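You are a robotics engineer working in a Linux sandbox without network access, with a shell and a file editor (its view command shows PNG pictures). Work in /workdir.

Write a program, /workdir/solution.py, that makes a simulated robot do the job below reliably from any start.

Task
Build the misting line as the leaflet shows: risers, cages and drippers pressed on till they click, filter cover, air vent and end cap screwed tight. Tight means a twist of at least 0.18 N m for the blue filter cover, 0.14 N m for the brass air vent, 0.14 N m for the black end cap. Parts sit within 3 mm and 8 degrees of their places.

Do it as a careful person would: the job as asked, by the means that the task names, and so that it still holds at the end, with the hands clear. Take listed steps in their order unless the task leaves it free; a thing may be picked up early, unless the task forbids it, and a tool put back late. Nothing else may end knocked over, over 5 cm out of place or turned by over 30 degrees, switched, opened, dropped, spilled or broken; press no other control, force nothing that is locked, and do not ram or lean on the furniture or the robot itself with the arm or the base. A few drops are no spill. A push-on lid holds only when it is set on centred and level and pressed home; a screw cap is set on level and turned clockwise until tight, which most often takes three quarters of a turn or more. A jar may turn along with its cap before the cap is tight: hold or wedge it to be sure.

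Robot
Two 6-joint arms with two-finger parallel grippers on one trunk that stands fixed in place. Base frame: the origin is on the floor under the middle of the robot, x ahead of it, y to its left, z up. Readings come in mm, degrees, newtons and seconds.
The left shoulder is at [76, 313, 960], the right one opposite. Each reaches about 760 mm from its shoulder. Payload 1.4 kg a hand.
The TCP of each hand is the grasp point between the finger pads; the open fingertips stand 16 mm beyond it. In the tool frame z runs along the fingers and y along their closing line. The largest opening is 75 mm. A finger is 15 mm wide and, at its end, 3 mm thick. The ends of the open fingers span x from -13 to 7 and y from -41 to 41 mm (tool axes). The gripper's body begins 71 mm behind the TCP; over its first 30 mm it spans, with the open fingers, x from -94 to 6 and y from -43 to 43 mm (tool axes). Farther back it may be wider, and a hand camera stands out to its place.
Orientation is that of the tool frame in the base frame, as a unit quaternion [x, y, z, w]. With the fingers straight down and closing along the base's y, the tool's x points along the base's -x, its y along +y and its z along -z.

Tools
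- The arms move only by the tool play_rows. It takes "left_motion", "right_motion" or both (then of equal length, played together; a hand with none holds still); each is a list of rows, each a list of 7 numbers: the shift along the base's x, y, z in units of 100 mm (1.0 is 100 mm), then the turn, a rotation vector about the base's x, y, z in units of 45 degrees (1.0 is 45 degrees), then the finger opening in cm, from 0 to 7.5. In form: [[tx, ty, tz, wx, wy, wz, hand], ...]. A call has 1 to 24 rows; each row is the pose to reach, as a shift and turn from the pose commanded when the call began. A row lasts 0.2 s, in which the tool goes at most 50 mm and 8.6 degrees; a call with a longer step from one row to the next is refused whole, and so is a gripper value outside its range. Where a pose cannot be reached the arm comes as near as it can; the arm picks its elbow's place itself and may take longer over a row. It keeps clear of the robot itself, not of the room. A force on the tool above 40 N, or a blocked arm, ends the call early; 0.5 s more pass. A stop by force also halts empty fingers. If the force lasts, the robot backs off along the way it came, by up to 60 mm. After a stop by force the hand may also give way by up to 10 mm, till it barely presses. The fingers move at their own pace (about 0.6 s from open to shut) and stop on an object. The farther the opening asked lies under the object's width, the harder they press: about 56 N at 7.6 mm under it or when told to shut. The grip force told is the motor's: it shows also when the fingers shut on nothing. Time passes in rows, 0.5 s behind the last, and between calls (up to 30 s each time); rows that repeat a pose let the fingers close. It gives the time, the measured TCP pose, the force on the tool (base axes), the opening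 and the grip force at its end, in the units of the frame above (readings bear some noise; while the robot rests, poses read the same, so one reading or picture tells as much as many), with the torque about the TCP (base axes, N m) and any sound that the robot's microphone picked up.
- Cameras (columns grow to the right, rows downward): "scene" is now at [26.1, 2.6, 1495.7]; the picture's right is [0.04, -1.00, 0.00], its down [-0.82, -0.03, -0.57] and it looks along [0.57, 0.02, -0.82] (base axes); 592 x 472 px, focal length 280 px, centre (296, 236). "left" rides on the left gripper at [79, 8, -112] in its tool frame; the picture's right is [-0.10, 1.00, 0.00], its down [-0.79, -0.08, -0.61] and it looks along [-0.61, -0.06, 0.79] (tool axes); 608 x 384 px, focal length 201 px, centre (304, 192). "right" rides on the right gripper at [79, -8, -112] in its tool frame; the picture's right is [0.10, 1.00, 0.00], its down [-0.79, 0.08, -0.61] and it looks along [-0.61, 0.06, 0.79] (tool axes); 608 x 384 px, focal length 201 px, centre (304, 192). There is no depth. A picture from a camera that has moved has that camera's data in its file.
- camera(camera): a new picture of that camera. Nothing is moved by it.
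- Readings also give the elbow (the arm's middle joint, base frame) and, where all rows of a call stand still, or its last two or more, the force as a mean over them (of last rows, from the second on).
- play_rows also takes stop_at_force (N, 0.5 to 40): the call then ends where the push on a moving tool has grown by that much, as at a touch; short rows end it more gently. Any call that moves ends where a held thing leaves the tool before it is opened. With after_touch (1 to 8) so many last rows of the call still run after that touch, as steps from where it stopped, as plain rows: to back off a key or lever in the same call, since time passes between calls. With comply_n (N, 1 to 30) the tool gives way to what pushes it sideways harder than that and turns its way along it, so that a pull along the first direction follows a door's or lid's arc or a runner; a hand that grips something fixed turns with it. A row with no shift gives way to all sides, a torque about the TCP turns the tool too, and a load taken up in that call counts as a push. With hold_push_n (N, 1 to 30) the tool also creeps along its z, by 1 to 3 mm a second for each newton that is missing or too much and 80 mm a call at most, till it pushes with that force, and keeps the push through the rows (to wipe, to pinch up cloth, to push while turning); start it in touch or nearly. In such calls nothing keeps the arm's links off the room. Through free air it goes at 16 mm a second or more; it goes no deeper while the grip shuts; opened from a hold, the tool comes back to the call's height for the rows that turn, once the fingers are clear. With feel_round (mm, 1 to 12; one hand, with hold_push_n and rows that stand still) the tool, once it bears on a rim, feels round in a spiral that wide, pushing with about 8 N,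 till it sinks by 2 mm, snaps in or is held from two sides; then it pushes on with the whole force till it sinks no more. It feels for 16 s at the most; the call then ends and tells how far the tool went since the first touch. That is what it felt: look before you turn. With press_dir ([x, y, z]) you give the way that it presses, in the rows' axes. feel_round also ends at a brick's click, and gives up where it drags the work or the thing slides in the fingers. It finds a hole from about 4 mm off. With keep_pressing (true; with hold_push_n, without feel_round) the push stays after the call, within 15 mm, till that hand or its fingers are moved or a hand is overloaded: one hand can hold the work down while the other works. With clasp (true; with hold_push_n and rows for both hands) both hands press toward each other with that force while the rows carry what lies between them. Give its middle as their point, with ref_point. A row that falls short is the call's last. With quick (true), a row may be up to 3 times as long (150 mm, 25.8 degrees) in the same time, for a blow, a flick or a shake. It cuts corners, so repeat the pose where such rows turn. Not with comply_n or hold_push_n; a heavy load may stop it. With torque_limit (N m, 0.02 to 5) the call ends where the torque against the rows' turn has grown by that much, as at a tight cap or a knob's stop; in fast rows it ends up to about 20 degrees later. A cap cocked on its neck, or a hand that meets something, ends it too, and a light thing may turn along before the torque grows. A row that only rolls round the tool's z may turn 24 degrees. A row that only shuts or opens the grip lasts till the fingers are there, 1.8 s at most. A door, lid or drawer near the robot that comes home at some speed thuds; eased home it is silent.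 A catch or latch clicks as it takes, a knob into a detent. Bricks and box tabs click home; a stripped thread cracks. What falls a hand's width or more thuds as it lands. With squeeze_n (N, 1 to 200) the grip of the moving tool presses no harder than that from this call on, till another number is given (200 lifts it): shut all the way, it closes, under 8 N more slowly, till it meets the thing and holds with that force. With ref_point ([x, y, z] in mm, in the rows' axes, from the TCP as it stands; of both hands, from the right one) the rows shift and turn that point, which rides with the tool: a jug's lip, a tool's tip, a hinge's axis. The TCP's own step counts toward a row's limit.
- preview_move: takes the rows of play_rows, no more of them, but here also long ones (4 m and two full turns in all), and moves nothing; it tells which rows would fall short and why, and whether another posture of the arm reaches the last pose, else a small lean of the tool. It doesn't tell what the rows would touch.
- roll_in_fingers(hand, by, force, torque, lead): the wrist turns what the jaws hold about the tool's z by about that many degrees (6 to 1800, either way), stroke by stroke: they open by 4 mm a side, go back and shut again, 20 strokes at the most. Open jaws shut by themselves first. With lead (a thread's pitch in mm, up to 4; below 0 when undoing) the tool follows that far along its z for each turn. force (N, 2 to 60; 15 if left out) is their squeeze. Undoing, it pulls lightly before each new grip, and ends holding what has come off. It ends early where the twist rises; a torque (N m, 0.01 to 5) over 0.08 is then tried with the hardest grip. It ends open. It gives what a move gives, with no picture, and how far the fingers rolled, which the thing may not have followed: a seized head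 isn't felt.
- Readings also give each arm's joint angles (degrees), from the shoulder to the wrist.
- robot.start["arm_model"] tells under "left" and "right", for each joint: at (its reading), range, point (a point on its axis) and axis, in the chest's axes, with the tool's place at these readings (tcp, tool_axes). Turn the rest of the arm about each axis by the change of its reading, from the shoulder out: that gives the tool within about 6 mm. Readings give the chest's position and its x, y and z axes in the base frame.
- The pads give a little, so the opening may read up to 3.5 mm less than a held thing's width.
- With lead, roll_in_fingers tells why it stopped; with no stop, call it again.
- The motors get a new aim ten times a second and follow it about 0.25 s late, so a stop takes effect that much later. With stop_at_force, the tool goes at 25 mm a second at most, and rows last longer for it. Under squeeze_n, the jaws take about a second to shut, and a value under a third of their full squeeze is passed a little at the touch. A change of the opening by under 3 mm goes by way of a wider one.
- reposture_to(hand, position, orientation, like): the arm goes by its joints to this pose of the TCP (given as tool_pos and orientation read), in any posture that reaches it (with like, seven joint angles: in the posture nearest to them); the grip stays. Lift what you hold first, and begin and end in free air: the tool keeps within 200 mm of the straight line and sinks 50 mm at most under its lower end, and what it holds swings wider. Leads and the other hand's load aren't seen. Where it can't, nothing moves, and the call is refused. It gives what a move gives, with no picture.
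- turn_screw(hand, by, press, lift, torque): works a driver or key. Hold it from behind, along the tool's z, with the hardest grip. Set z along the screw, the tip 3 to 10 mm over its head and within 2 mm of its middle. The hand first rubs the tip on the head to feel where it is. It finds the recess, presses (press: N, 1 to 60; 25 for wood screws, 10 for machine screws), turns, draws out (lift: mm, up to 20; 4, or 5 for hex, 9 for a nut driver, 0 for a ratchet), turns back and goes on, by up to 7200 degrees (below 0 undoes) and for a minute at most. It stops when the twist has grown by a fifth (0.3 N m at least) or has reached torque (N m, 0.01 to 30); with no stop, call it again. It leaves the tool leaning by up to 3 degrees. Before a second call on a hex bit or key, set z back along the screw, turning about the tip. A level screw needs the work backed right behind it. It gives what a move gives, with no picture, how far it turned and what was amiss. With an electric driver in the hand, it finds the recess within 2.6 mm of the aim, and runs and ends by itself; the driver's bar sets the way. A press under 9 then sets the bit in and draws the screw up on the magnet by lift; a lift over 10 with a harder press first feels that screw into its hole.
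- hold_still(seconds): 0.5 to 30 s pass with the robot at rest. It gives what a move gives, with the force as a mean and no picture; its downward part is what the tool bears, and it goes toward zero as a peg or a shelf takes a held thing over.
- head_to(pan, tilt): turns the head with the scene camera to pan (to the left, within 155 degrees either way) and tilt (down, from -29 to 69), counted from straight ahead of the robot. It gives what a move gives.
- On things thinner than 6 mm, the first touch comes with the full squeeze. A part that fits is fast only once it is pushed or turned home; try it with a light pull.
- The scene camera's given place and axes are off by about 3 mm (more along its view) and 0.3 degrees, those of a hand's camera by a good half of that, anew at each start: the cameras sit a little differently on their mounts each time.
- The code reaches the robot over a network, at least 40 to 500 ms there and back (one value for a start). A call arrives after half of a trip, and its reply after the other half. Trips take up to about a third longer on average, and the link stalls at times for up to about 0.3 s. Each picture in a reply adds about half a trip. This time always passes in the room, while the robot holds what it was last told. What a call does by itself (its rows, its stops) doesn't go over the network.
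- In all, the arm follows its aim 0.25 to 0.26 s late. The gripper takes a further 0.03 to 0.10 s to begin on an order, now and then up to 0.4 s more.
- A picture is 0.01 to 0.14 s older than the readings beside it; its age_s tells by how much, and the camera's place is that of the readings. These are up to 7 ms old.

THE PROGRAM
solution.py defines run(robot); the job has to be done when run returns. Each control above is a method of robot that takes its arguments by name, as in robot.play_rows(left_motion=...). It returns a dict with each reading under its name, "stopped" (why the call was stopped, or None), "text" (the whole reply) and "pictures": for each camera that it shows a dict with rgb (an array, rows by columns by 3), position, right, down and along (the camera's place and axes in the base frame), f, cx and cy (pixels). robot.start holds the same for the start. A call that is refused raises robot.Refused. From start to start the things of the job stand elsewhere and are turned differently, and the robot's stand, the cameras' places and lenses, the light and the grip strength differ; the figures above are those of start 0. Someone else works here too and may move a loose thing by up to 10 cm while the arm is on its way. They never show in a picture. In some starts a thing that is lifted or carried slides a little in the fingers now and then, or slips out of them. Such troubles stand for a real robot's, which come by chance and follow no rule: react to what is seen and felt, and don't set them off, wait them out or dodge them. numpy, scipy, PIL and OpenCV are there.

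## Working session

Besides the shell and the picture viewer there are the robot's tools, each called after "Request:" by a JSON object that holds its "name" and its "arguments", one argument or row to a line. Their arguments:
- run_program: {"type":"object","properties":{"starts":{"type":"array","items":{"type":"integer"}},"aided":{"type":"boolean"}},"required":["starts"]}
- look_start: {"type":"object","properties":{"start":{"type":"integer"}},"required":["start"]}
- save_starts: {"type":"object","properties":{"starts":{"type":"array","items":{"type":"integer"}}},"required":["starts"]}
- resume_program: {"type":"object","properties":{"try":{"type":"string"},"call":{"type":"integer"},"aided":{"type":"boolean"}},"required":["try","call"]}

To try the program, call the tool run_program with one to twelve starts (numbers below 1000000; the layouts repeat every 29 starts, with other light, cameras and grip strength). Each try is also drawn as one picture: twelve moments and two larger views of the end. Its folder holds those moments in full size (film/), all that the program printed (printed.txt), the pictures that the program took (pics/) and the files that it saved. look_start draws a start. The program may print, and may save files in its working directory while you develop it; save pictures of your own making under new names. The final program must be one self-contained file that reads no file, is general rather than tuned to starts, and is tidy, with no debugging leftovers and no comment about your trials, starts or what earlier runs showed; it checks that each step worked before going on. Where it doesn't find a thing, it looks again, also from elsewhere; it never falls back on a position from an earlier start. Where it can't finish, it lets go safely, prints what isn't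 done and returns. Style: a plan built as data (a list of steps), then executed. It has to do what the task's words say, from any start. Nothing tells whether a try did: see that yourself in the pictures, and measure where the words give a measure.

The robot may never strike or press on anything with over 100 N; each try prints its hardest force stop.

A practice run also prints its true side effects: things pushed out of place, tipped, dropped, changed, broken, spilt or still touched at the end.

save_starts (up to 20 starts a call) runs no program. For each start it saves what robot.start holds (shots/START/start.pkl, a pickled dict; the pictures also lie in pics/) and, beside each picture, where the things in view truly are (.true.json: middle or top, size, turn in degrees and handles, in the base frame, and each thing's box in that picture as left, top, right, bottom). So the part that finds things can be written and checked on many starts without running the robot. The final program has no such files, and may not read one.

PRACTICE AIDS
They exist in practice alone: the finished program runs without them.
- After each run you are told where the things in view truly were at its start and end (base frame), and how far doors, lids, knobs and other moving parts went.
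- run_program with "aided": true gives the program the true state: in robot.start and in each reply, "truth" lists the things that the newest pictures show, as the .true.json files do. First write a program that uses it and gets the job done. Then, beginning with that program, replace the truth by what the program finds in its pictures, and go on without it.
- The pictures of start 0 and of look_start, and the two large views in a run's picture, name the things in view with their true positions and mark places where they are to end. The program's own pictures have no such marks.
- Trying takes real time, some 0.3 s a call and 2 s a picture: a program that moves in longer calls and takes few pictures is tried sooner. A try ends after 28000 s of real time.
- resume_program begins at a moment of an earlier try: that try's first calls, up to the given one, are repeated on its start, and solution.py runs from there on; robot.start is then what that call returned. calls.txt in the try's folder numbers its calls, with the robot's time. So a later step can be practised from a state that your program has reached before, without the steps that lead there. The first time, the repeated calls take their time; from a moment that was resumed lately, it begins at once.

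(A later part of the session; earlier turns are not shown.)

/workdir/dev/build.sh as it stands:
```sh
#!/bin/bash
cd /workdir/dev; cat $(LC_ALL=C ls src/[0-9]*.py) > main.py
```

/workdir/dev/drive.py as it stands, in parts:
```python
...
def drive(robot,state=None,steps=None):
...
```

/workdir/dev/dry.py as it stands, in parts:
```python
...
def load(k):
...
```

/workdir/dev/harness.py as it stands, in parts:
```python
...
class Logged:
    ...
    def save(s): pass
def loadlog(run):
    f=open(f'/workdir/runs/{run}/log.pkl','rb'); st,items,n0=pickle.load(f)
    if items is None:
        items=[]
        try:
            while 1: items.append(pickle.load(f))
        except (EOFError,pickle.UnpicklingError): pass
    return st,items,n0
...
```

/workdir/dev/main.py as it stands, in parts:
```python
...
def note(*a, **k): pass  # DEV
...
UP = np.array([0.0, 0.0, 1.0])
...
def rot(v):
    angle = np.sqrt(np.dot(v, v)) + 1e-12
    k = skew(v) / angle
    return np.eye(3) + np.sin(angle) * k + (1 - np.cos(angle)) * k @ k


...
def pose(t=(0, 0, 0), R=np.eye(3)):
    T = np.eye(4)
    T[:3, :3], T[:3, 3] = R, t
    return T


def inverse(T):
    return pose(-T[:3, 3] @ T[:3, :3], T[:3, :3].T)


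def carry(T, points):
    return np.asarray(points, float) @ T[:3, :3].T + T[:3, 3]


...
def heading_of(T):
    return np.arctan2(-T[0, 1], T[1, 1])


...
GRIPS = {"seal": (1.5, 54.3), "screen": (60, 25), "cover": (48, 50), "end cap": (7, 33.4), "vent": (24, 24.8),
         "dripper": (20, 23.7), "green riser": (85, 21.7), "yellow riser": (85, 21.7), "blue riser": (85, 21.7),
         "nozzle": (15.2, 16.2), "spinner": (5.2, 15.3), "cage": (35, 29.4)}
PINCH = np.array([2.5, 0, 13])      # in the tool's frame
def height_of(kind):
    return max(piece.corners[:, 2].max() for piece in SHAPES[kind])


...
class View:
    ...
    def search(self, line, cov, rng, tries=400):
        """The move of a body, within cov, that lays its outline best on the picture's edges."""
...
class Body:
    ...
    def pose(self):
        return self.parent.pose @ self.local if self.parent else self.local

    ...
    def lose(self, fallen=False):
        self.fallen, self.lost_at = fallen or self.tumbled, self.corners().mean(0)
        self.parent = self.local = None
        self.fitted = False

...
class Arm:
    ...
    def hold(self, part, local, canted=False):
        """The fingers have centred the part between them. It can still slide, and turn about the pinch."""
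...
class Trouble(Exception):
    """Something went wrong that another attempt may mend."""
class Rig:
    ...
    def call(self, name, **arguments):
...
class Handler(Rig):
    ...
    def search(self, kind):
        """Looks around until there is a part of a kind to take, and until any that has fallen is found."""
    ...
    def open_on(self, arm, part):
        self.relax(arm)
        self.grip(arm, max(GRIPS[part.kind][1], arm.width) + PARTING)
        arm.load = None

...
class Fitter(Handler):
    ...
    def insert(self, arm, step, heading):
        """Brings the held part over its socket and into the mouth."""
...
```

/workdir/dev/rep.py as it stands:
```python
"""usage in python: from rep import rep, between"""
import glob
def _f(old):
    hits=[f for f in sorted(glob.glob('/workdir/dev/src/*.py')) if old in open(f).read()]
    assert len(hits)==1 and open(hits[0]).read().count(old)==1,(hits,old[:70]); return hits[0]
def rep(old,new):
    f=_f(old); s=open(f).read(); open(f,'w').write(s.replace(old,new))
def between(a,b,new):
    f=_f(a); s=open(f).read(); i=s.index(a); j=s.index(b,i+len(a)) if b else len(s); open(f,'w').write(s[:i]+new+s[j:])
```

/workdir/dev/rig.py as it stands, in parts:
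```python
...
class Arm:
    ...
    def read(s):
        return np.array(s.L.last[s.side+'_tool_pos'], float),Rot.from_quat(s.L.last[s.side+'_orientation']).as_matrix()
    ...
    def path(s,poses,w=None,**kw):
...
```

View /workdir/runs/050_start6013/film.png

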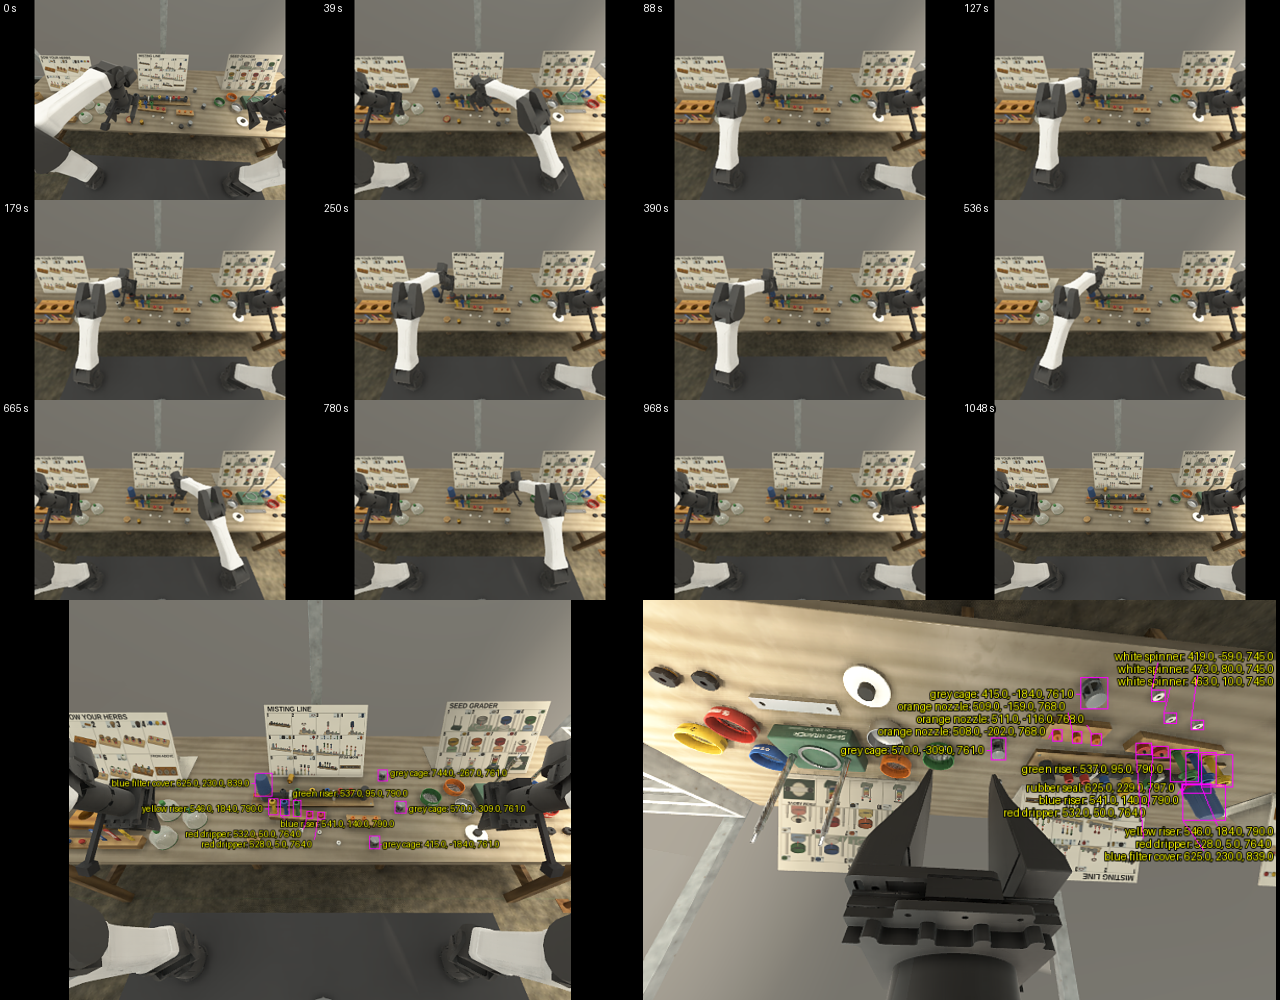

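```bash
cd /workdir; ls runs/050_start6013 runs/050_start6013/pics | grep -v json | tail -75 | tr '\n' ' '; echo; grep -n "" runs/050_start6013/calls.txt | sed -n '380,400p' | cut -c1-160; cat dev/drive.py | head -80
```

```text
000_left.png 000_right.png 000_scene.png 005_scene.png 008_left.png 010_left.png 013_left.png 017_right.png 019_right.png 022_right.png 026_left.png 032_left.png 038_left.png 042_left.png 046_left.png 064_left.png 082_left.png 100_left.png 118_left.png 133_left.png 152_left.png 156_left.png 159_left.png 167_left.png 173_left.png 176_left.png 178_left.png 188_left.png 193_left.png 195_left.png 201_left.png 207_left.png 210_left.png 219_left.png 233_left.png 238_left.png 249_left.png 280_left.png 322_left.png 349_left.png 353_right.png 360_right.png 366_right.png 369_right.png 374_right.png 380_right.png 384_right.png 396_right.png 426_right.png 461_right.png 481_right.png 486_left.png 492_left.png 497_left.png 498_left.png 505_left.png 507_left.png 509_left.png 511_left.png 515_scene.png 517_left.png 519_left.png 521_left.png 523_left.png 525_left.png 527_left.png 529_left.png 531_left.png 533_left.png 536_left.png 538_left.png 540_left.png 542_left.png 544_left.png 546_left.png 
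380:380 773.3 s reposture_to
381:381 774.5 s play_rows
382:382 780.2 s play_rows
383:383 783.2 s play_rows
384:384 784.7 s play_rows
385:385 791.5 s play_rows
386:386 797.0 s play_rows
387:387 797.8 s play_rows
388:388 798.6 s reposture_to
389:389 800.1 s play_rows
390:390 805.7 s play_rows
391:391 808.8 s play_rows
392:392 810.2 s play_rows
393:393 817.8 s play_rows
394:394 823.2 s play_rows
395:395 824.1 s play_rows
396:396 825.0 s reposture_to
397:397 826.5 s play_rows
398:398 832.0 s play_rows
399:399 835.1 s play_rows
400:400 836.5 s play_rows
"""dev driver: logs to log.txt, snapshots before each look and step"""
from harness import *
from main import *
LOG=None; G=None
def fmt(v):
    if isinstance(v,Body): return f'{v.kind}:{v.score or 0:.2f}'
    if isinstance(v,np.ndarray): return '['+' '.join(f'{x:.2f}'.rstrip('0').rstrip('.') if abs(x)<.995 else f'{x:.1f}' for x in v.ravel())+']'
    if isinstance(v,(float,np.floating)): return f'{v:.2f}'
    return str(v)
def note(tag,**k):
    print(f'  [{G.robot.n}] {tag}',' '.join(f'{a}={fmt(b)}' for a,b in k.items() if b is not None and not(isinstance(b,str) and not b)),file=LOG,flush=True)
_look=Rig.look
def look(self,arm=None):
    if isinstance(self.robot,Logged): snapshot(self,None)
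    return _look(self,arm)
Rig.look=look
def fix(g):
    g.__class__=Fitter
    if not hasattr(g,'parts'): g.parts={'manifold':g.world.line}
    g.heard=''; g.surveyed=True
    if not hasattr(g,'blocked'): g.blocked=[]
    for a in g.arms:
        if not hasattr(a,'gripped'): a.gripped=a.load and a.load.local
        if not hasattr(a,'lead'): a.lead=np.zeros(6)
        a.fingers.pieces,a.rest=hand_shape(a.width)
    for b in g.world.bodies:
        b.pieces=SHAPES[b.kind]
        if not hasattr(b,'home'): b.home=None
        for k,v in (('leeway',0),('fallen',False),('tumbled',False),('lost_at',np.array([550,0,740.]))):
            if not hasattr(b,k): setattr(b,k,v)
    for k in PACKED: g.parts[k]=g.world.of_kind(k)[0]
    for b in g.world.members:
        if isinstance(b,Body) and b.slack is not None and np.ndim(b.slack)==1: b.slack=np.diag(b.slack**2)
    return g
def begin(robot,state=None):
    global LOG,G
    LOG=open('log.txt','w'); main.note=note
    G=fix(restore(robot,*state)) if state else Fitter(Logged(robot))
    return G
def drive(robot,state=None,steps=None):
    g=begin(robot,state); t0=time.time(); c0=time.process_time()
    try:
        if not state: g.survey(); note('survey',missing=[b.kind for b in g.world.bodies if not b.known])
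        for step in PLAN:
            if step.name in g.parts or steps and not any(s in step.name for s in steps) or step.host not in g.parts: continue
            snapshot(g,None); print(f'## {step.name} state {g.robot.n} t={g.robot.last["t"]} real={time.time()-t0:.0f} cpu={time.process_time()-c0:.0f}',file=LOG,flush=True)
            if not g.carry_out(step):
                print('NOT DONE',step.name)
                g.leave()
        snapshot(g,None)
        g.leave()
    except Exception: traceback.print_exc(file=sys.stdout); traceback.print_exc(file=LOG)
    print(f'## end state {g.robot.n} t={g.robot.last["t"]} real={time.time()-t0:.0f} cpu={time.process_time()-c0:.0f}',file=LOG,flush=True)
    g.robot.save()
```

```bash
cd /workdir; python3 - <<'P'
from PIL import Image, ImageDraw
d='runs/050_start6013/pics/'
names=['486_left','497_left','498_left','505_left','509_left','517_left','523_left','533_left','546_left']
W=Image.new('RGB',(608*3,384*3))
for i,n in enumerate(names):
    im=Image.open(d+n+'.png').convert('RGB').rotate(180); ImageDraw.Draw(im).text((4,4),n,fill=(255,0,0)); W.paste(im,(608*(i%3),384*(i//3)))
W.save('tmp/a.png')
P
sed -n '425,490p' runs/050_start6013/calls.txt | tr '\n' ';' | sed 's/play_rows/p/g'; cat dev/harness.py | head -70
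```

```text
425 909.0 s p;426 910.9 s p;427 911.0 s camera;428 915.4 s p;429 919.5 s p;430 923.6 s p;431 923.8 s camera;432 925.7 s p;433 927.5 s p;434 929.0 s p;435 930.5 s p;436 931.9 s p;437 932.0 s camera;438 934.1 s p;439 935.6 s p;440 937.1 s p;441 938.7 s p;442 938.9 s camera;443 939.4 s camera;444 941.9 s p;445 945.4 s p;446 946.2 s reposture_to;447 947.8 s p;448 949.3 s p;449 952.5 s p;450 952.7 s camera;451 954.9 s p;452 955.0 s camera;453 958.8 s p;454 958.9 s camera;455 961.7 s p;456 961.9 s camera;457 968.3 s p;458 969.5 s head_to;459 969.7 s camera;460 974.9 s p;461 975.0 s camera;462 978.1 s p;463 978.3 s camera;464 982.3 s p;465 982.4 s camera;466 985.3 s p;467 985.4 s camera;468 1002.5 s p;469 1002.7 s camera;470 1005.5 s p;471 1005.7 s camera;472 1008.5 s p;473 1008.6 s camera;474 1014.0 s p;475 1014.2 s camera;476 1018.4 s p;477 1018.6 s camera;478 1022.5 s p;479 1022.7 s camera;480 1027.4 s p;481 1027.6 s camera;482 1031.1 s p;483 1031.3 s camera;484 1034.8 s p;485 1035.0 s camera;486 1039.5 s p;487 1039.7 s camera;488 1043.4 s p;489 1043.5 s camera;490 1048.2 s p;"""dev only: logs calls, saves states"""
import sys,pickle,time,os,traceback,re
sys.path.insert(0,'/workdir/dev')
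import numpy as np
np.set_printoptions(suppress=True,linewidth=200,precision=2,legacy='1.25')
import main
class Logged:
    def __init__(s,robot,n=0): s.r=robot; s.start=robot.start; s.Refused=robot.Refused; s.n=n; s.n0=n; s.last=robot.start; s.f=open('log.pkl','wb'); s.add((s.start,None,n))
    def add(s,x): pickle.dump(x,s.f); s.f.flush()
    def __getattr__(s,name):
        def f(**kw):
            s.n+=1
            try: rep=getattr(s.r,name)(**kw)
            except s.Refused as e: print('REFUSED',name,e); s.add((name,kw,None)); raise
            s.add((name,kw,rep))
            if 't' in rep: s.last=rep
            return rep
        return f
    def save(s): pass
def loadlog(run):
    f=open(f'/workdir/runs/{run}/log.pkl','rb'); st,items,n0=pickle.load(f)
    if items is None:
        items=[]
        try:
            while 1: items.append(pickle.load(f))
        except (EOFError,pickle.UnpicklingError): pass
    return st,items,n0
def snapshot(obj,tag=''):
    r=obj.robot; obj.robot=None; os.makedirs('state',exist_ok=True)
    try: pickle.dump(obj,open(f'state/{r.n}.pkl','wb'))
    finally: obj.robot=r
    if tag is not None: print(f'## state {r.n} {tag} t={r.last["t"]}')
def restore(robot,run,n):
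    obj=pickle.load(open(f'/workdir/runs/{run}/state/{n}.pkl','rb')); obj.robot=Logged(robot,n); return obj
KEYS=('t:','left_','right_','chest','head pan','left joints','right joints','taken')
def extra(rep): return " | ".join(l for l in rep["text"].split("\n") if l and not l.startswith(KEYS+("stops so far","stopped in")))
class Replay:
    """feeds logged replies back"""
    class Refused(Exception): pass
    class End(Exception): pass
    def __init__(s,run,n=None):
        s.start,s.items,s.n0=loadlog(run); s.n=s.n0 if n is None else n; s.last=s.start
    def __getattr__(s,name):
        def f(**kw):
            if s.n-s.n0>=len(s.items): raise s.End()
            nm,k,rep=s.items[s.n-s.n0]; s.n+=1
            if nm!=name or k.get('camera')!=kw.get('camera'): raise s.End(f'diverged at {s.n}: {nm} vs {name}')
            if 't' in rep: s.last=rep
            return rep
        return f
```

View /workdir/tmp/a.png

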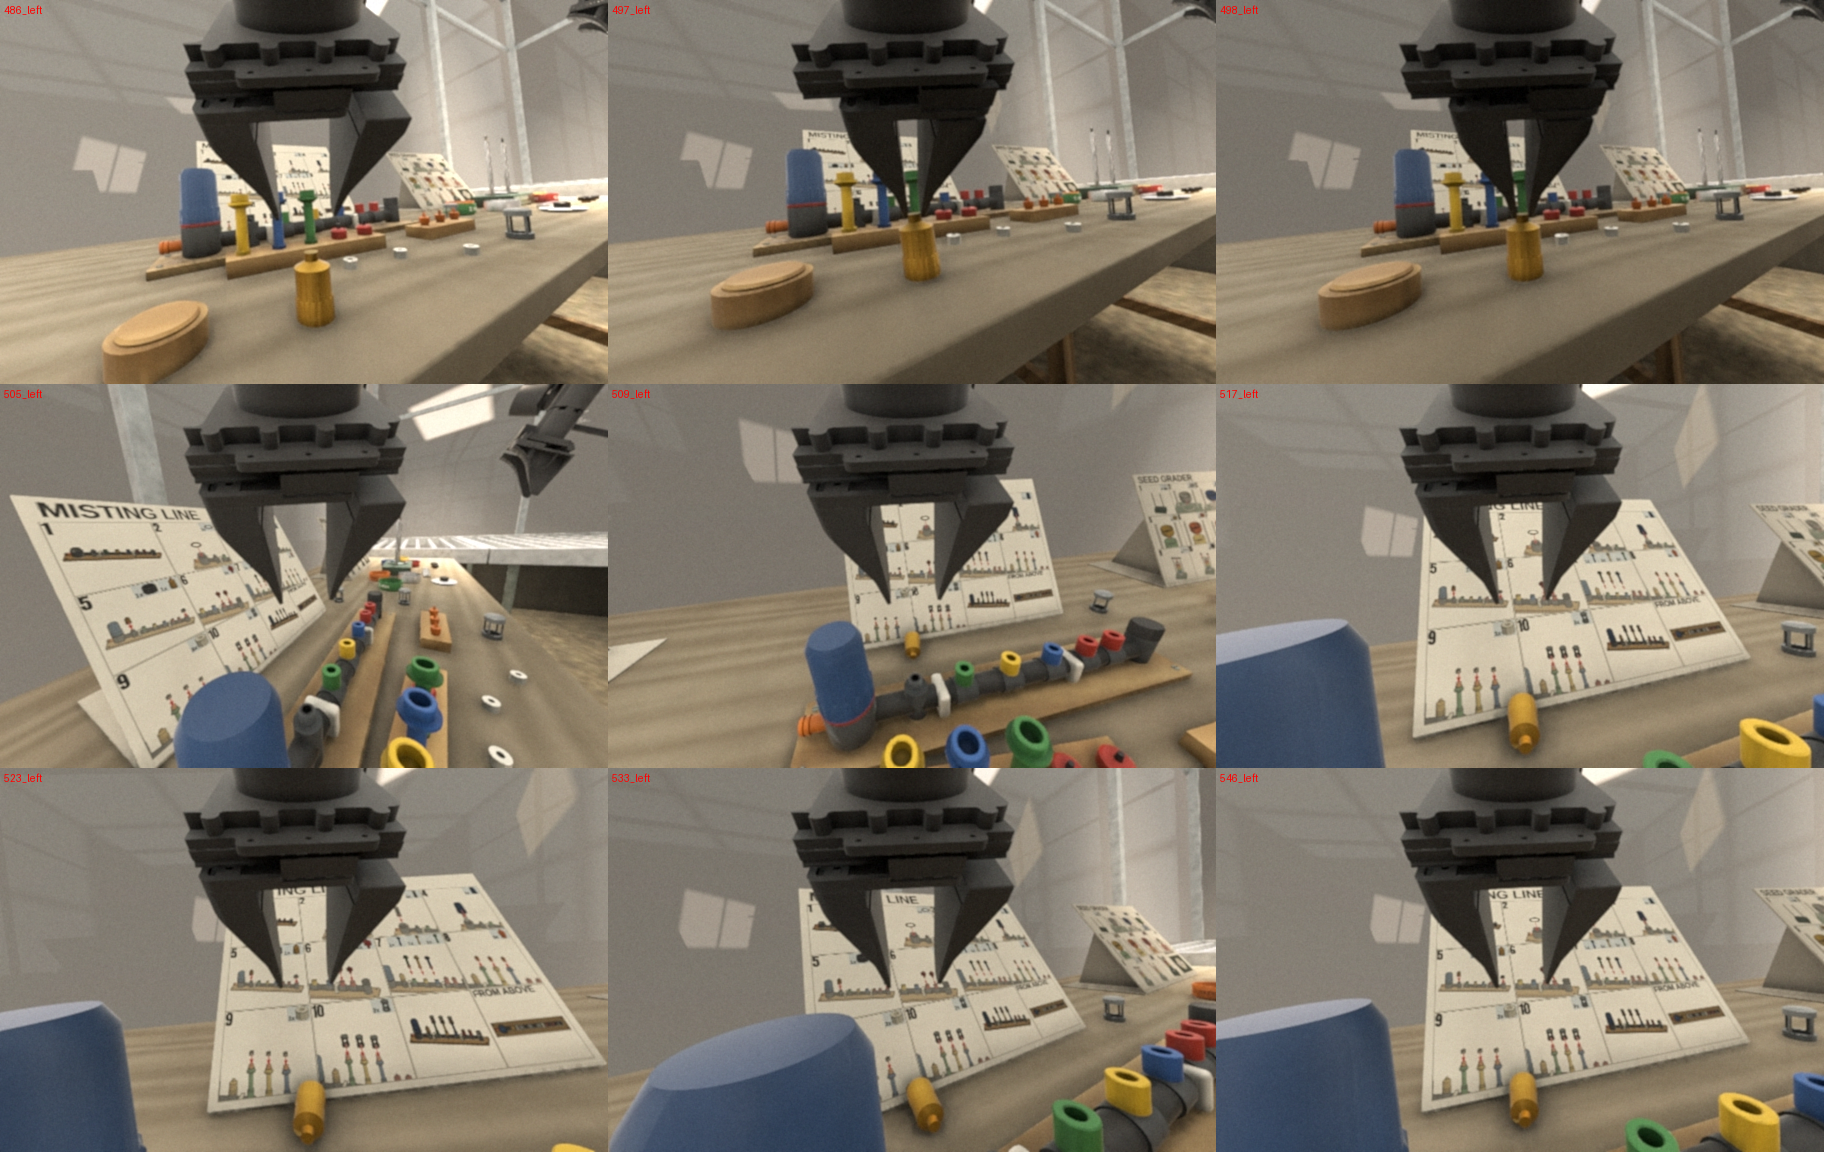

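```bash
cd /workdir; grep -l "slipped" runs/*/printed.txt | tr '\n' ' '; echo; for f in $(grep -l "slipped out" runs/0[34]*/log.txt); do echo "== $f"; grep -m1 -B4 -A3 "slipped out" $f | cut -c1-170; done | tail -120; ls runs/050_start6013; cat runs/050_start6013/pics/497_left.json | head -c 600
```

```text
runs/021_start0/printed.txt runs/037_start19/printed.txt runs/041_start22/printed.txt runs/045_start3018/printed.txt runs/048_start5025/printed.txt runs/048_start5029/printed.txt runs/050_start6013/printed.txt 
== runs/034_start0/log.txt
  [112] hover part=end cap:0.72 moved=[-0.02 -0.01 0.02]
  [117] around part=end cap:0.67 off=[0.98 0.83 -1.4]
  [119] rest off=[0.74 0.11 0.49] elbow=130.30
  [120] grip width=31.60
  [121] trouble step=end cap what=the end cap has slipped out
  [121] LOST part=end cap:0.67 at=[404.2 -61.0 761.1]
  [122] trouble step=vent what=the right arm was stopped: stopped in row 1 (right hand): the held thing left the tool; the commanded pose is now the measured one
  [126] hover part=screen:0.89 moved=[-0.95 -3.0 0.33]
== runs/037_start19/log.txt
  [448] hover part=vent:0.74 moved=[-0.15 -0.17 -0.01]
  [453] around part=vent:0.69 off=[0.11 -0.25 -2.5]
  [455] rest off=[0.49 -0.66 0.01] elbow=145.60
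  [456] grip width=23.50
  [457] trouble step=vent what=the vent has slipped out heard=thud
  [457] LOST part=vent:0.69 at=[409.4 209.3 760.4] heard=thud
  [466] examine spot=[450.9 118.3 752.0] views=3 found=True fit=[0.4 1.0 0.61] foot=[445.2 116.2 828.5] axis=[0.49 -0.3 0.82]
  [473] verify scores=[0.06 0.1 0]
== runs/041_start22/log.txt
  [505] hover part=vent:0.58 moved=[0.08 -0.01 -0.03]
  [511] around part=vent:0.53 off=[0.77 -0.77 -2.4]
  [514] rest off=[0.59 -0.1 0.14] elbow=125.50
  [515] grip width=23.60
  [516] trouble step=vent what=the vent has slipped out
  [516] LOST part=vent:0.53 at=[369.9 23.5 776.6]
  [528] examine spot=[431.1 57.0 752.0] views=3 found=True fit=[0.4 1.1 1.6] foot=[438.3 33.7 753.8] axis=[-0.19 0.98 -0.07]
  [534] verify scores=[0.73 0.5 0.52] foot=[437.8 33.5 754.0] axis=[-0.19 0.98 -0.09]
== runs/045_start3018/log.txt
  [357] hover part=vent:0.83 moved=[0.04 0.14 -0.03]
  [363] around part=vent:0.66 off=[-0.69 0.76 -1.4]
  [365] rest off=[-0.16 -0.33 -0.47] elbow=143.60
  [366] grip width=23.40
  [367] trouble step=vent what=the vent has slipped out
  [367] LOST part=vent:0.66 at=[391.4 153.0 759.2]
  [378] examine spot=[386.6 153.3 752.0] views=3 found=True fit=[0.44 0.82 1.6] foot=[387.5 154.5 739.6] axis=[0 -0.01 1.0]
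  [384] verify scores=[0.82 0.83 0.8] foot=[387.0 154.6 740.7] axis=[0.01 -0.01 1.0]
== runs/048_start5025/log.txt
  [351] hover part=vent:0.78 moved=[0.03 0.02 -0.02]
  [356] around part=vent:0.76 off=[1.7 -0.58 -0.86]
  [357] rest off=[-0.12 0.08 -0.07] elbow=139.10
  [358] grip width=23.60
  [359] trouble step=vent what=the vent has slipped out
  [359] LOST part=vent:0.76 at=[381.8 101.6 763.0]
  [370] examine spot=[378.5 105.1 752.0] views=3 found=True fit=[0.39 0.84 1.8] foot=[379.9 102.1 739.4] axis=[0.02 -0.02 1.0]
  [376] verify scores=[0.91 0.83 0.79] foot=[379.4 102.4 740.8] axis=[0.01 -0.01 1.0]
== runs/048_start5029/log.txt
  [376] hover part=vent:0.79 moved=[0.03 0.02 0.03]
  [383] around part=vent:0.72 off=[-0.15 1.8 3.1]
  [387] rest off=[-0.67 -0.4 1.2] elbow=99.50
  [388] grip width=23.60
  [389] trouble step=vent what=the vent has slipped out
  [389] LOST part=vent:0.72 at=[361.2 188.5 770.0]
  [402] examine spot=[360.7 184.6 752.0] views=3 found=True fit=[0.4 0.83 1.8] foot=[361.0 182.5 739.4] axis=[0.02 -0.01 1.0]
  [408] verify scores=[0.88 0.82 0.84] foot=[360.6 182.7 740.4] axis=[0.02 -0.01 1.0]
calls.txt
film
film.png
pics
printed.txt
solution.py
{"position": [279.9, 221.4, 798.3], "right": [0.4377, 0.8986, 0.0314], "down": [-0.0461, -0.0125, 0.9988], "along": [0.898, -0.4386, 0.0359], "f": 201.0, "cx": 304.0, "cy": 192.0, "age_s": 0.114}
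```

```bash
cd /workdir; python3 - <<'P'
import glob,re,collections
import numpy as np
W=collections.defaultdict(list); slides=[]
for f in sorted(glob.glob('runs/04[0-9]*/log.txt')):
    for l in open(f):
        m=re.search(r'\[(\d+)\] held part=([a-z ]+):([\d.]+) width=([\d.]+) shift=\[(.*)\]',l)
        if m:
            W[m[2]].append(float(m[4])); s=np.array(m[5].split(),float)
            if np.linalg.norm(s[:3])>4 : slides.append((f[5:18],m[1],m[2],m[3],m[4],m[5]))
for k,v in W.items(): print(k,len(v),np.percentile(v,[0,1,50,99,100]))
print(len(slides))
for s in slides[:60]: print(s)
P
cd dev; python3 - <<'P'
from harness import *
st,items,n0=loadlog('049_start5041')
for nm,k,rep in items[:12]:
    if nm=='camera': print([x for x in rep if x!='pictures']); print(rep['text'][:300]); break
P
```

```text
green riser 208 [20.  20.1 20.4 27.4 27.8]
yellow riser 168 [20.2 20.2 20.5 20.9 20.9]
blue riser 179 [20.2  20.2  20.5  22.34 27.8 ]
cage 688 [27.6  27.6  27.95 28.6  28.6 ]
seal 263 [52.1 52.2 52.7 53.3 53.3]
screen 178 [22.4   22.477 22.8   24.2   24.2  ]
cover 208 [48.  48.  48.6 49.  49. ]
vent 191 [23.   23.   23.5  25.22 25.4 ]
dripper 327 [22.2 22.2 22.4 22.6 22.7]
nozzle 465 [14.6 14.6 14.8 15.  15. ]
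end cap 147 [31.6 31.6 32.2 32.7 32.7]
spinner 459 [13.6 13.7 14.  14.6 16.1]
6
('041_start11/l', '496', 'vent', '0.64', '23.20', '3.8 -8.7 5.8 16.7 -3.5 -17.7')
('045_start3029', '233', 'cover', '0.84', '48.00', '10.5 -0.11 11.1 0.04 -0.21 -0.03')
('047_start4004', '1087', 'cage', '0.48', '27.90', '7.2 -0.39 -10.2 0.34 14.7 -0.48')
('047_start4006', '863', 'spinner', '0.78', '13.90', '-2.0 -0.29 4.7 0.11 -5.8 0.04')
('048_start5032', '1022', 'cage', '0.75', '27.90', '-4.3 3.5 1.5 -1.4 -0.41 2.8')
('049_start5046', '140', 'cover', '0.80', '48.60', '3.5 0.02 5.9 -0.02 -0.7 0.02')
['stopped', 'text', 'taken']
taken
```

```bash
cd /workdir/dev; cp -r src ../tmp/src_v6; python3 - <<'P'
import sys; sys.path.insert(0,'/workdir/dev')
from rep import rep
rep('''STRETCHED, BENT = 22''','''SHUT = 2.5      # fingers that are closer than this hold nothing
STRETCHED, BENT = 22''')
rep('''        self.opening, self.lead, self.gripped = self.width, np.zeros(6), None
''','''        self.opening, self.lead, self.gripped, self.pinch = self.width, np.zeros(6), None, 0
''')
rep('''        self.load, self.gripped, part.fitted = part, part.local, False
''','''        self.load, self.gripped, part.fitted = part, part.local, False
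        self.pinch = min(self.width, GRIPS[part.kind][1] - 1.4)

    def slipped(self):
        """Whether the fingers have closed in since they took their load."""
        return self.load is not None and self.width < max(self.pinch - 3, SHUT)

    def dangle(self):
        """Takes it that the load has slid down, and hangs by its thin top."""
        part = self.load
        foot = carry(self.pose, PINCH) - UP * (height_of(part.kind) - 3)
        self.hold(part, inverse(self.pose) @ pose(foot, rot(UP * heading_of(self.pose))), canted=True)
''')
rep('''        if arm.width < GRIPS[part.kind][1] / 2:
            raise Trouble(f"the {part.kind} has slipped out")
''','''        if arm.slipped():
            raise Trouble(f"the {part.kind} has slipped")
''')
rep('''            if arm.load and arm.width < GRIPS[arm.load.kind][1] / 2:
                note('LOST', part=arm.load, at=arm.load.pose[:3, 3], heard=self.heard)  # DEV
                part, arm.load = arm.load, None
                part.lose(fallen=True)
                self.open_on(arm, part)
''','''            slipped = arm.slipped()
            if slipped:
                self.call("hold_still", seconds=1)
                note('SLIP', part=arm.load, width=arm.width, at=arm.load.pose[:3, 3], heard=self.heard)  # DEV
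                if arm.width > SHUT:
                    arm.dangle()
                else:
                    part, arm.load = arm.load, None
                    part.lose(fallen=True)
                    self.open_on(arm, part)
''')
rep('''            if arm.load and empty:
''','''            if arm.load and (empty or slipped):
''')
rep('''"""After a trouble: notes what has been lost, lifts the hands clear and, if asked, empties them."""''',
'''"""After a trouble: lifts the hands clear, and puts down what has slipped or, if asked, all that they hold."""''')
P
./build.sh; grep -n "hold_still" main.py; python3 - <<'P'
s=open('/workdir/dev/drive.py').read()
s=s.replace("        if not hasattr(a,'lead'): a.lead=np.zeros(6)\n","        if not hasattr(a,'lead'): a.lead=np.zeros(6)\n        if not hasattr(a,'pinch'): a.pinch=a.width\n")
open('/workdir/dev/drive.py','w').write(s)
P
cat > ../solution.py <<'P'
import sys; sys.path.insert(0,'/workdir/dev')
from drive import drive
def run(robot): drive(robot,steps=['seal','screen','cover','end cap','vent'])
P
```

```text
2008:                self.call("hold_still", seconds=1)
```

Request:
{"name": "run_program", "arguments": {
  "starts": [6013,6007,5025,5029,3018,22]
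}}

```text
start 6013: the program ran to its end; ended at 1153 s after 492 calls; force stops 0; side effects: none; picture: runs/051_start6013/film.png
truly, at the start (base frame, mm): orange nozzle middle [511.0, -116.0, 768.0], turned -92.0 degrees; white spinner middle [463.0, 10.0, 745.0], turned -51.0 degrees; orange nozzle middle [509.0, -159.0, 768.0], turned -92.0 degrees; white spinner middle [473.0, 80.0, 745.0], turned -72.0 degrees; orange nozzle middle [508.0, -202.0, 768.0], turned -92.0 degrees; white spinner middle [419.0, -59.0, 745.0], turned -119.0 degrees; filter screen middle [545.0, 328.0, 775.0], turned -64.0 degrees; rubber seal middle [435.0, 250.0, 758.0], turned -95.0 degrees; green riser middle [537.0, 95.0, 790.0], turned -96.0 degrees; grey cage middle [415.0, -184.0, 761.0], turned -84.0 degrees; yellow riser middle [546.0, 184.0, 790.0], turned -96.0 degrees; grey cage middle [570.0, -309.0, 761.0], turned -60.0 degrees; blue riser middle [541.0, 140.0, 790.0], turned -96.0 degrees; grey cage middle [744.0, -267.0, 761.0], turned -56.0 degrees; red dripper middle [532.0, 50.0, 764.0], turned -96.0 degrees; red dripper middle [528.0, 5.0, 764.0], turned -96.0 degrees
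truly, at the end (base frame, mm): orange nozzle middle [511.0, -116.0, 768.0], turned -92.0 degrees; white spinner middle [463.0, 10.0, 745.0], turned -51.0 degrees; orange nozzle middle [509.0, -159.0, 768.0], turned -92.0 degrees; white spinner middle [473.0, 80.0, 745.0], turned -72.0 degrees; orange nozzle middle [508.0, -202.0, 768.0], turned -92.0 degrees; white spinner middle [419.0, -59.0, 745.0], turned -119.0 degrees; rubber seal middle [625.0, 230.0, 797.0], turned -94.0 degrees; green riser middle [537.0, 95.0, 790.0], turned -96.0 degrees; grey cage middle [415.0, -184.0, 761.0], turned -84.0 degrees; yellow riser middle [546.0, 184.0, 790.0], turned -96.0 degrees; grey cage middle [570.0, -309.0, 761.0], turned -60.0 degrees; blue riser middle [541.0, 140.0, 790.0], turned -96.0 degrees; grey cage middle [744.0, -267.0, 761.0], turned -56.0 degrees; red dripper middle [532.0, 50.0, 764.0], turned -96.0 degrees; red dripper middle [528.0, 5.0, 764.0], turned -96.0 degrees; blue filter cover middle [625.0, 230.0, 839.0], turned -124.0 degrees

start 6007: the program ran to its end; ended at 1202 s after 551 calls; force stops 0; side effects: none; picture: runs/051_start6007/film.png
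truly, at the start (base frame, mm): orange nozzle middle [509.0, -102.0, 768.0], turned -98.0 degrees; white spinner middle [450.0, 137.0, 745.0], turned -96.0 degrees; orange nozzle middle [503.0, -145.0, 768.0], turned -98.0 degrees; white spinner middle [439.0, 43.0, 745.0], turned -66.0 degrees; orange nozzle middle [496.0, -188.0, 768.0], turned -98.0 degrees; white spinner middle [450.0, -17.0, 745.0], turned -79.0 degrees; filter screen middle [570.0, 262.0, 775.0], turned -77.0 degrees; rubber seal middle [505.0, 277.0, 758.0], turned -95.0 degrees; green riser middle [499.0, 100.0, 790.0], turned -90.0 degrees; grey cage middle [403.0, -243.0, 761.0], turned -95.0 degrees; yellow riser middle [500.0, 190.0, 790.0], turned -90.0 degrees; grey cage middle [455.0, -270.0, 761.0], turned -130.0 degrees; blue riser middle [499.0, 145.0, 790.0], turned -90.0 degrees; grey cage middle [784.0, -182.0, 761.0], turned -62.0 degrees; red dripper middle [499.0, 55.0, 764.0], turned -90.0 degrees; red dripper middle [499.0, 10.0, 764.0], turned -90.0 degrees
truly, at the end (base frame, mm): orange nozzle middle [509.0, -102.0, 768.0], turned -98.0 degrees; white spinner middle [450.0, 137.0, 745.0], turned -96.0 degrees; orange nozzle middle [503.0, -145.0, 768.0], turned -98.0 degrees; white spinner middle [439.0, 43.0, 745.0], turned -66.0 degrees; orange nozzle middle [496.0, -188.0, 768.0], turned -98.0 degrees; white spinner middle [450.0, -17.0, 745.0], turned -79.0 degrees; rubber seal middle [625.0, 230.0, 797.0], turned -99.0 degrees; green riser middle [499.0, 100.0, 790.0], turned -90.0 degrees; grey cage middle [403.0, -243.0, 761.0], turned -95.0 degrees; yellow riser middle [500.0, 190.0, 790.0], turned -90.0 degrees; grey cage middle [455.0, -270.0, 761.0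], turned -130.0 degrees; blue riser middle [499.0, 145.0, 790.0], turned -90.0 degrees; grey cage middle [784.0, -182.0, 761.0], turned -62.0 degrees; red dripper middle [499.0, 55.0, 764.0], turned -90.0 degrees; red dripper middle [499.0, 10.0, 764.0], turned -90.0 degrees; blue filter cover middle [625.0, 230.0, 839.0], turned -99.0 degrees

start 5025: the program ran to its end; ended at 1207 s after 552 calls; force stops 0; side effects: none; picture: runs/051_start5025/film.png
truly, at the start (base frame, mm): orange nozzle middle [488.0, -52.0, 768.0], turned -92.0 degrees; white spinner middle [430.0, 136.0, 745.0], turned -75.0 degrees; orange nozzle middle [487.0, -95.0, 768.0], turned -92.0 degrees; white spinner middle [390.0, 21.0, 745.0], turned -81.0 degrees; orange nozzle middle [485.0, -138.0, 768.0], turned -92.0 degrees; white spinner middle [423.0, 174.0, 745.0], turned -106.0 degrees; filter screen middle [488.0, 338.0, 775.0], turned -119.0 degrees; rubber seal middle [398.0, 240.0, 758.0], turned -87.0 degrees; green riser middle [499.0, 118.0, 790.0], turned -100.0 degrees; grey cage middle [505.0, -202.0, 761.0], turned -71.0 degrees; yellow riser middle [514.0, 207.0, 790.0], turned -100.0 degrees; grey cage middle [588.0, -202.0, 761.0], turned -80.0 degrees; blue riser middle [507.0, 163.0, 790.0], turned -100.0 degrees; grey cage middle [677.0, -253.0, 761.0], turned -105.0 degrees; red dripper middle [491.0, 74.0, 764.0], turned -100.0 degrees; red dripper middle [484.0, 30.0, 764.0], turned -100.0 degrees
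truly, at the end (base frame, mm): orange nozzle middle [488.0, -52.0, 768.0], turned -92.0 degrees; white spinner middle [430.0, 136.0, 745.0], turned -75.0 degrees; orange nozzle middle [487.0, -95.0, 768.0], turned -92.0 degrees; white spinner middle [390.0, 21.0, 745.0], turned -81.0 degrees; orange nozzle middle [485.0, -138.0, 768.0], turned -92.0 degrees; white spinner middle [423.0, 174.0, 745.0], turned -106.0 degrees; rubber seal middle [625.0, 280.0, 797.0], turned -79.0 degrees; green riser middle [499.0, 118.0, 790.0], turned -100.0 degrees; grey cage middle [505.0, -202.0, 761.0], turned -71.0 degrees; yellow riser middle [514.0, 207.0, 790.0], turned -100.0 degrees; grey cage middle [588.0, -202.0, 761.0], turned -80.0 degrees; blue riser middle [507.0, 163.0, 790.0], turned -100.0 degrees; grey cage middle [677.0, -253.0, 761.0], turned -105.0 degrees; red dripper middle [491.0, 74.0, 764.0], turned -100.0 degrees; red dripper middle [484.0, 30.0, 764.0], turned -100.0 degrees; blue filter cover middle [625.0, 280.0, 839.0], turned -90.0 degrees

start 5029: the program ran to its end; ended at 1003 s after 487 calls; force stops 0; side effects: none; picture: runs/051_start5029/film.png
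truly, at the start (base frame, mm): orange nozzle middle [440.0, -168.0, 768.0], turned -60.0 degrees; white spinner middle [344.0, 41.0, 745.0], turned -62.0 degrees; orange nozzle middle [461.0, -205.0, 768.0], turned -60.0 degrees; white spinner middle [359.0, 4.0, 745.0], turned -65.0 degrees; orange nozzle middle [483.0, -242.0, 768.0], turned -60.0 degrees; white spinner middle [422.0, -70.0, 745.0], turned -110.0 degrees; filter screen middle [437.0, 282.0, 775.0], turned -84.0 degrees; rubber seal middle [395.0, 113.0, 758.0], turned -109.0 degrees; green riser middle [491.0, 39.0, 790.0], turned -81.0 degrees; grey cage middle [350.0, -223.0, 761.0], turned -62.0 degrees; yellow riser middle [477.0, 128.0, 790.0], turned -81.0 degrees; grey cage middle [451.0, -344.0, 761.0], turned -97.0 degrees; blue riser middle [484.0, 83.0, 790.0], turned -81.0 degrees; grey cage middle [560.0, -329.0, 761.0], turned -89.0 degrees; red dripper middle [498.0, -6.0, 764.0], turned -81.0 degrees; red dripper middle [505.0, -50.0, 764.0], turned -81.0 degrees
truly, at the end (base frame, mm): orange nozzle middle [440.0, -168.0, 768.0], turned -60.0 degrees; orange nozzle middle [461.0, -205.0, 768.0], turned -60.0 degrees; white spinner middle [359.0, 4.0, 745.0], turned -65.0 degrees; orange nozzle middle [483.0, -242.0, 768.0], turned -60.0 degrees; white spinner middle [422.0, -70.0, 745.0], turned -110.0 degrees; rubber seal middle [574.0, 180.0, 797.0], turned -93.0 degrees; green riser middle [491.0, 39.0, 790.0], turned -81.0 degrees; grey cage middle [350.0, -223.0, 761.0], turned -62.0 degrees; yellow riser middle [477.0, 128.0, 790.0], turned -81.0 degrees; grey cage middle [451.0, -344.0, 761.0], turned -97.0 degrees; blue riser middle [484.0, 83.0, 790.0], turned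 -81.0 degrees; grey cage middle [560.0, -329.0, 761.0], turned -89.0 degrees; red dripper middle [498.0, -6.0, 764.0], turned -81.0 degrees; red dripper middle [505.0, -50.0, 764.0], turned -81.0 degrees; blue filter cover middle [575.0, 180.0, 839.0], turned -90.0 degrees; brass air vent middle [575.0, 108.0, 814.0], turned -73.0 degrees

start 3018: the program ran to its end; ended at 1309 s after 552 calls; force stops 0; side effects: none; picture: runs/051_start3018/film.png
truly, at the start (base frame, mm): orange nozzle middle [503.0, -115.0, 768.0], turned -66.0 degrees; white spinner middle [416.0, 104.0, 745.0], turned -100.0 degrees; orange nozzle middle [520.0, -154.0, 768.0], turned -66.0 degrees; white spinner middle [417.0, 42.0, 745.0], turned -86.0 degrees; orange nozzle middle [537.0, -193.0, 768.0], turned -66.0 degrees; white spinner middle [482.0, -48.0, 745.0], turned -115.0 degrees; filter screen middle [551.0, 381.0, 775.0], turned -98.0 degrees; rubber seal middle [458.0, 277.0, 758.0], turned -130.0 degrees; green riser middle [507.0, 98.0, 790.0], turned -78.0 degrees; grey cage middle [400.0, -185.0, 761.0], turned -94.0 degrees; yellow riser middle [488.0, 186.0, 790.0], turned -78.0 degrees; grey cage middle [573.0, -298.0, 761.0], turned -58.0 degrees; blue riser middle [497.0, 142.0, 790.0], turned -78.0 degrees; grey cage middle [780.0, -278.0, 761.0], turned -100.0 degrees; red dripper middle [517.0, 54.0, 764.0], turned -78.0 degrees; red dripper middle [526.0, 10.0, 764.0], turned -78.0 degrees
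truly, at the end (base frame, mm): orange nozzle middle [503.0, -115.0, 768.0], turned -66.0 degrees; white spinner middle [416.0, 104.0, 745.0], turned -100.0 degrees; orange nozzle middle [520.0, -154.0, 768.0], turned -66.0 degrees; white spinner middle [417.0, 42.0, 745.0], turned -86.0 degrees; orange nozzle middle [537.0, -193.0, 768.0], turned -66.0 degrees; white spinner middle [482.0, -48.0, 745.0], turned -115.0 degrees; rubber seal middle [626.0, 230.0, 797.0], turned -133.0 degrees; green riser middle [507.0, 98.0, 790.0], turned -78.0 degrees; grey cage middle [400.0, -185.0, 761.0], turned -94.0 degrees; yellow riser middle [488.0, 186.0, 790.0], turned -78.0 degrees; grey cage middle [573.0, -298.0, 761.0], turned -58.0 degrees; blue riser middle [497.0, 142.0, 790.0], turned -78.0 degrees; grey cage middle [780.0, -278.0, 761.0], turned -100.0 degrees; red dripper middle [517.0, 54.0, 764.0], turned -78.0 degrees; red dripper middle [526.0, 10.0, 764.0], turned -78.0 degrees; blue filter cover middle [625.0, 230.0, 839.0], turned -80.0 degrees
vent: the left arm was stopped: stopped in row 2 (left hand): the held thing left the tool; the commanded pose is now the measured one

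start 22: the program ran to its end; ended at 1483 s after 615 calls; force stops 0; side effects: none; picture: runs/051_start22/film.png
truly, at the start (base frame, mm): orange nozzle middle [493.0, -92.0, 768.0], turned -75.0 degrees; white spinner middle [378.0, 102.0, 745.0], turned -91.0 degrees; orange nozzle middle [504.0, -134.0, 768.0], turned -75.0 degrees; white spinner middle [447.0, 140.0, 745.0], turned -82.0 degrees; orange nozzle middle [515.0, -175.0, 768.0], turned -75.0 degrees; white spinner middle [381.0, -19.0, 745.0], turned -81.0 degrees; filter screen middle [413.0, 229.0, 775.0], turned -88.0 degrees; rubber seal middle [504.0, 272.0, 758.0], turned -111.0 degrees; green riser middle [507.0, 70.0, 790.0], turned -87.0 degrees; grey cage middle [421.0, -190.0, 761.0], turned -97.0 degrees; yellow riser middle [502.0, 160.0, 790.0], turned -87.0 degrees; grey cage middle [540.0, -303.0, 761.0], turned -124.0 degrees; blue riser middle [505.0, 115.0, 790.0], turned -87.0 degrees; grey cage middle [734.0, -295.0, 761.0], turned -92.0 degrees; red dripper middle [509.0, 26.0, 764.0], turned -87.0 degrees; red dripper middle [512.0, -19.0, 764.0], turned -87.0 degrees
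truly, at the end (base frame, mm): orange nozzle middle [493.0, -92.0, 768.0], turned -75.0 degrees; orange nozzle middle [504.0, -134.0, 768.0], turned -75.0 degrees; white spinner middle [435.0, 68.0, 745.0], turned -80.0 degrees; orange nozzle middle [515.0, -175.0, 768.0], turned -75.0 degrees; white spinner middle [381.0, -19.0, 745.0], turned -81.0 degrees; rubber seal middle [624.0, 230.0, 797.0], turned -114.0 degrees; green riser middle [507.0, 70.0, 790.0], turned -87.0 degrees; grey cage middle [421.0, -190.0, 761.0], turned -97.0 degrees; yellow riser middle [502.0, 160.0, 790.0], turned -87.0 degrees; grey cage middle [540.0, -303.0, 761.0], turned -124.0 degrees; blue riser middle [505.0, 115.0, 790.0], turned -87.0 degrees; grey cage middle [734.0, -295.0, 761.0], turned -92.0 degrees; red dripper middle [509.0, 26.0, 764.0], turned -87.0 degrees; red dripper middle [512.0, -19.0, 764.0], turned -87.0 degrees; blue filter cover middle [625.0, 230.0, 839.0], turned -75.0 degrees; brass air vent middle [625.0, 158.0, 814.0], turned -63.0 degrees
```

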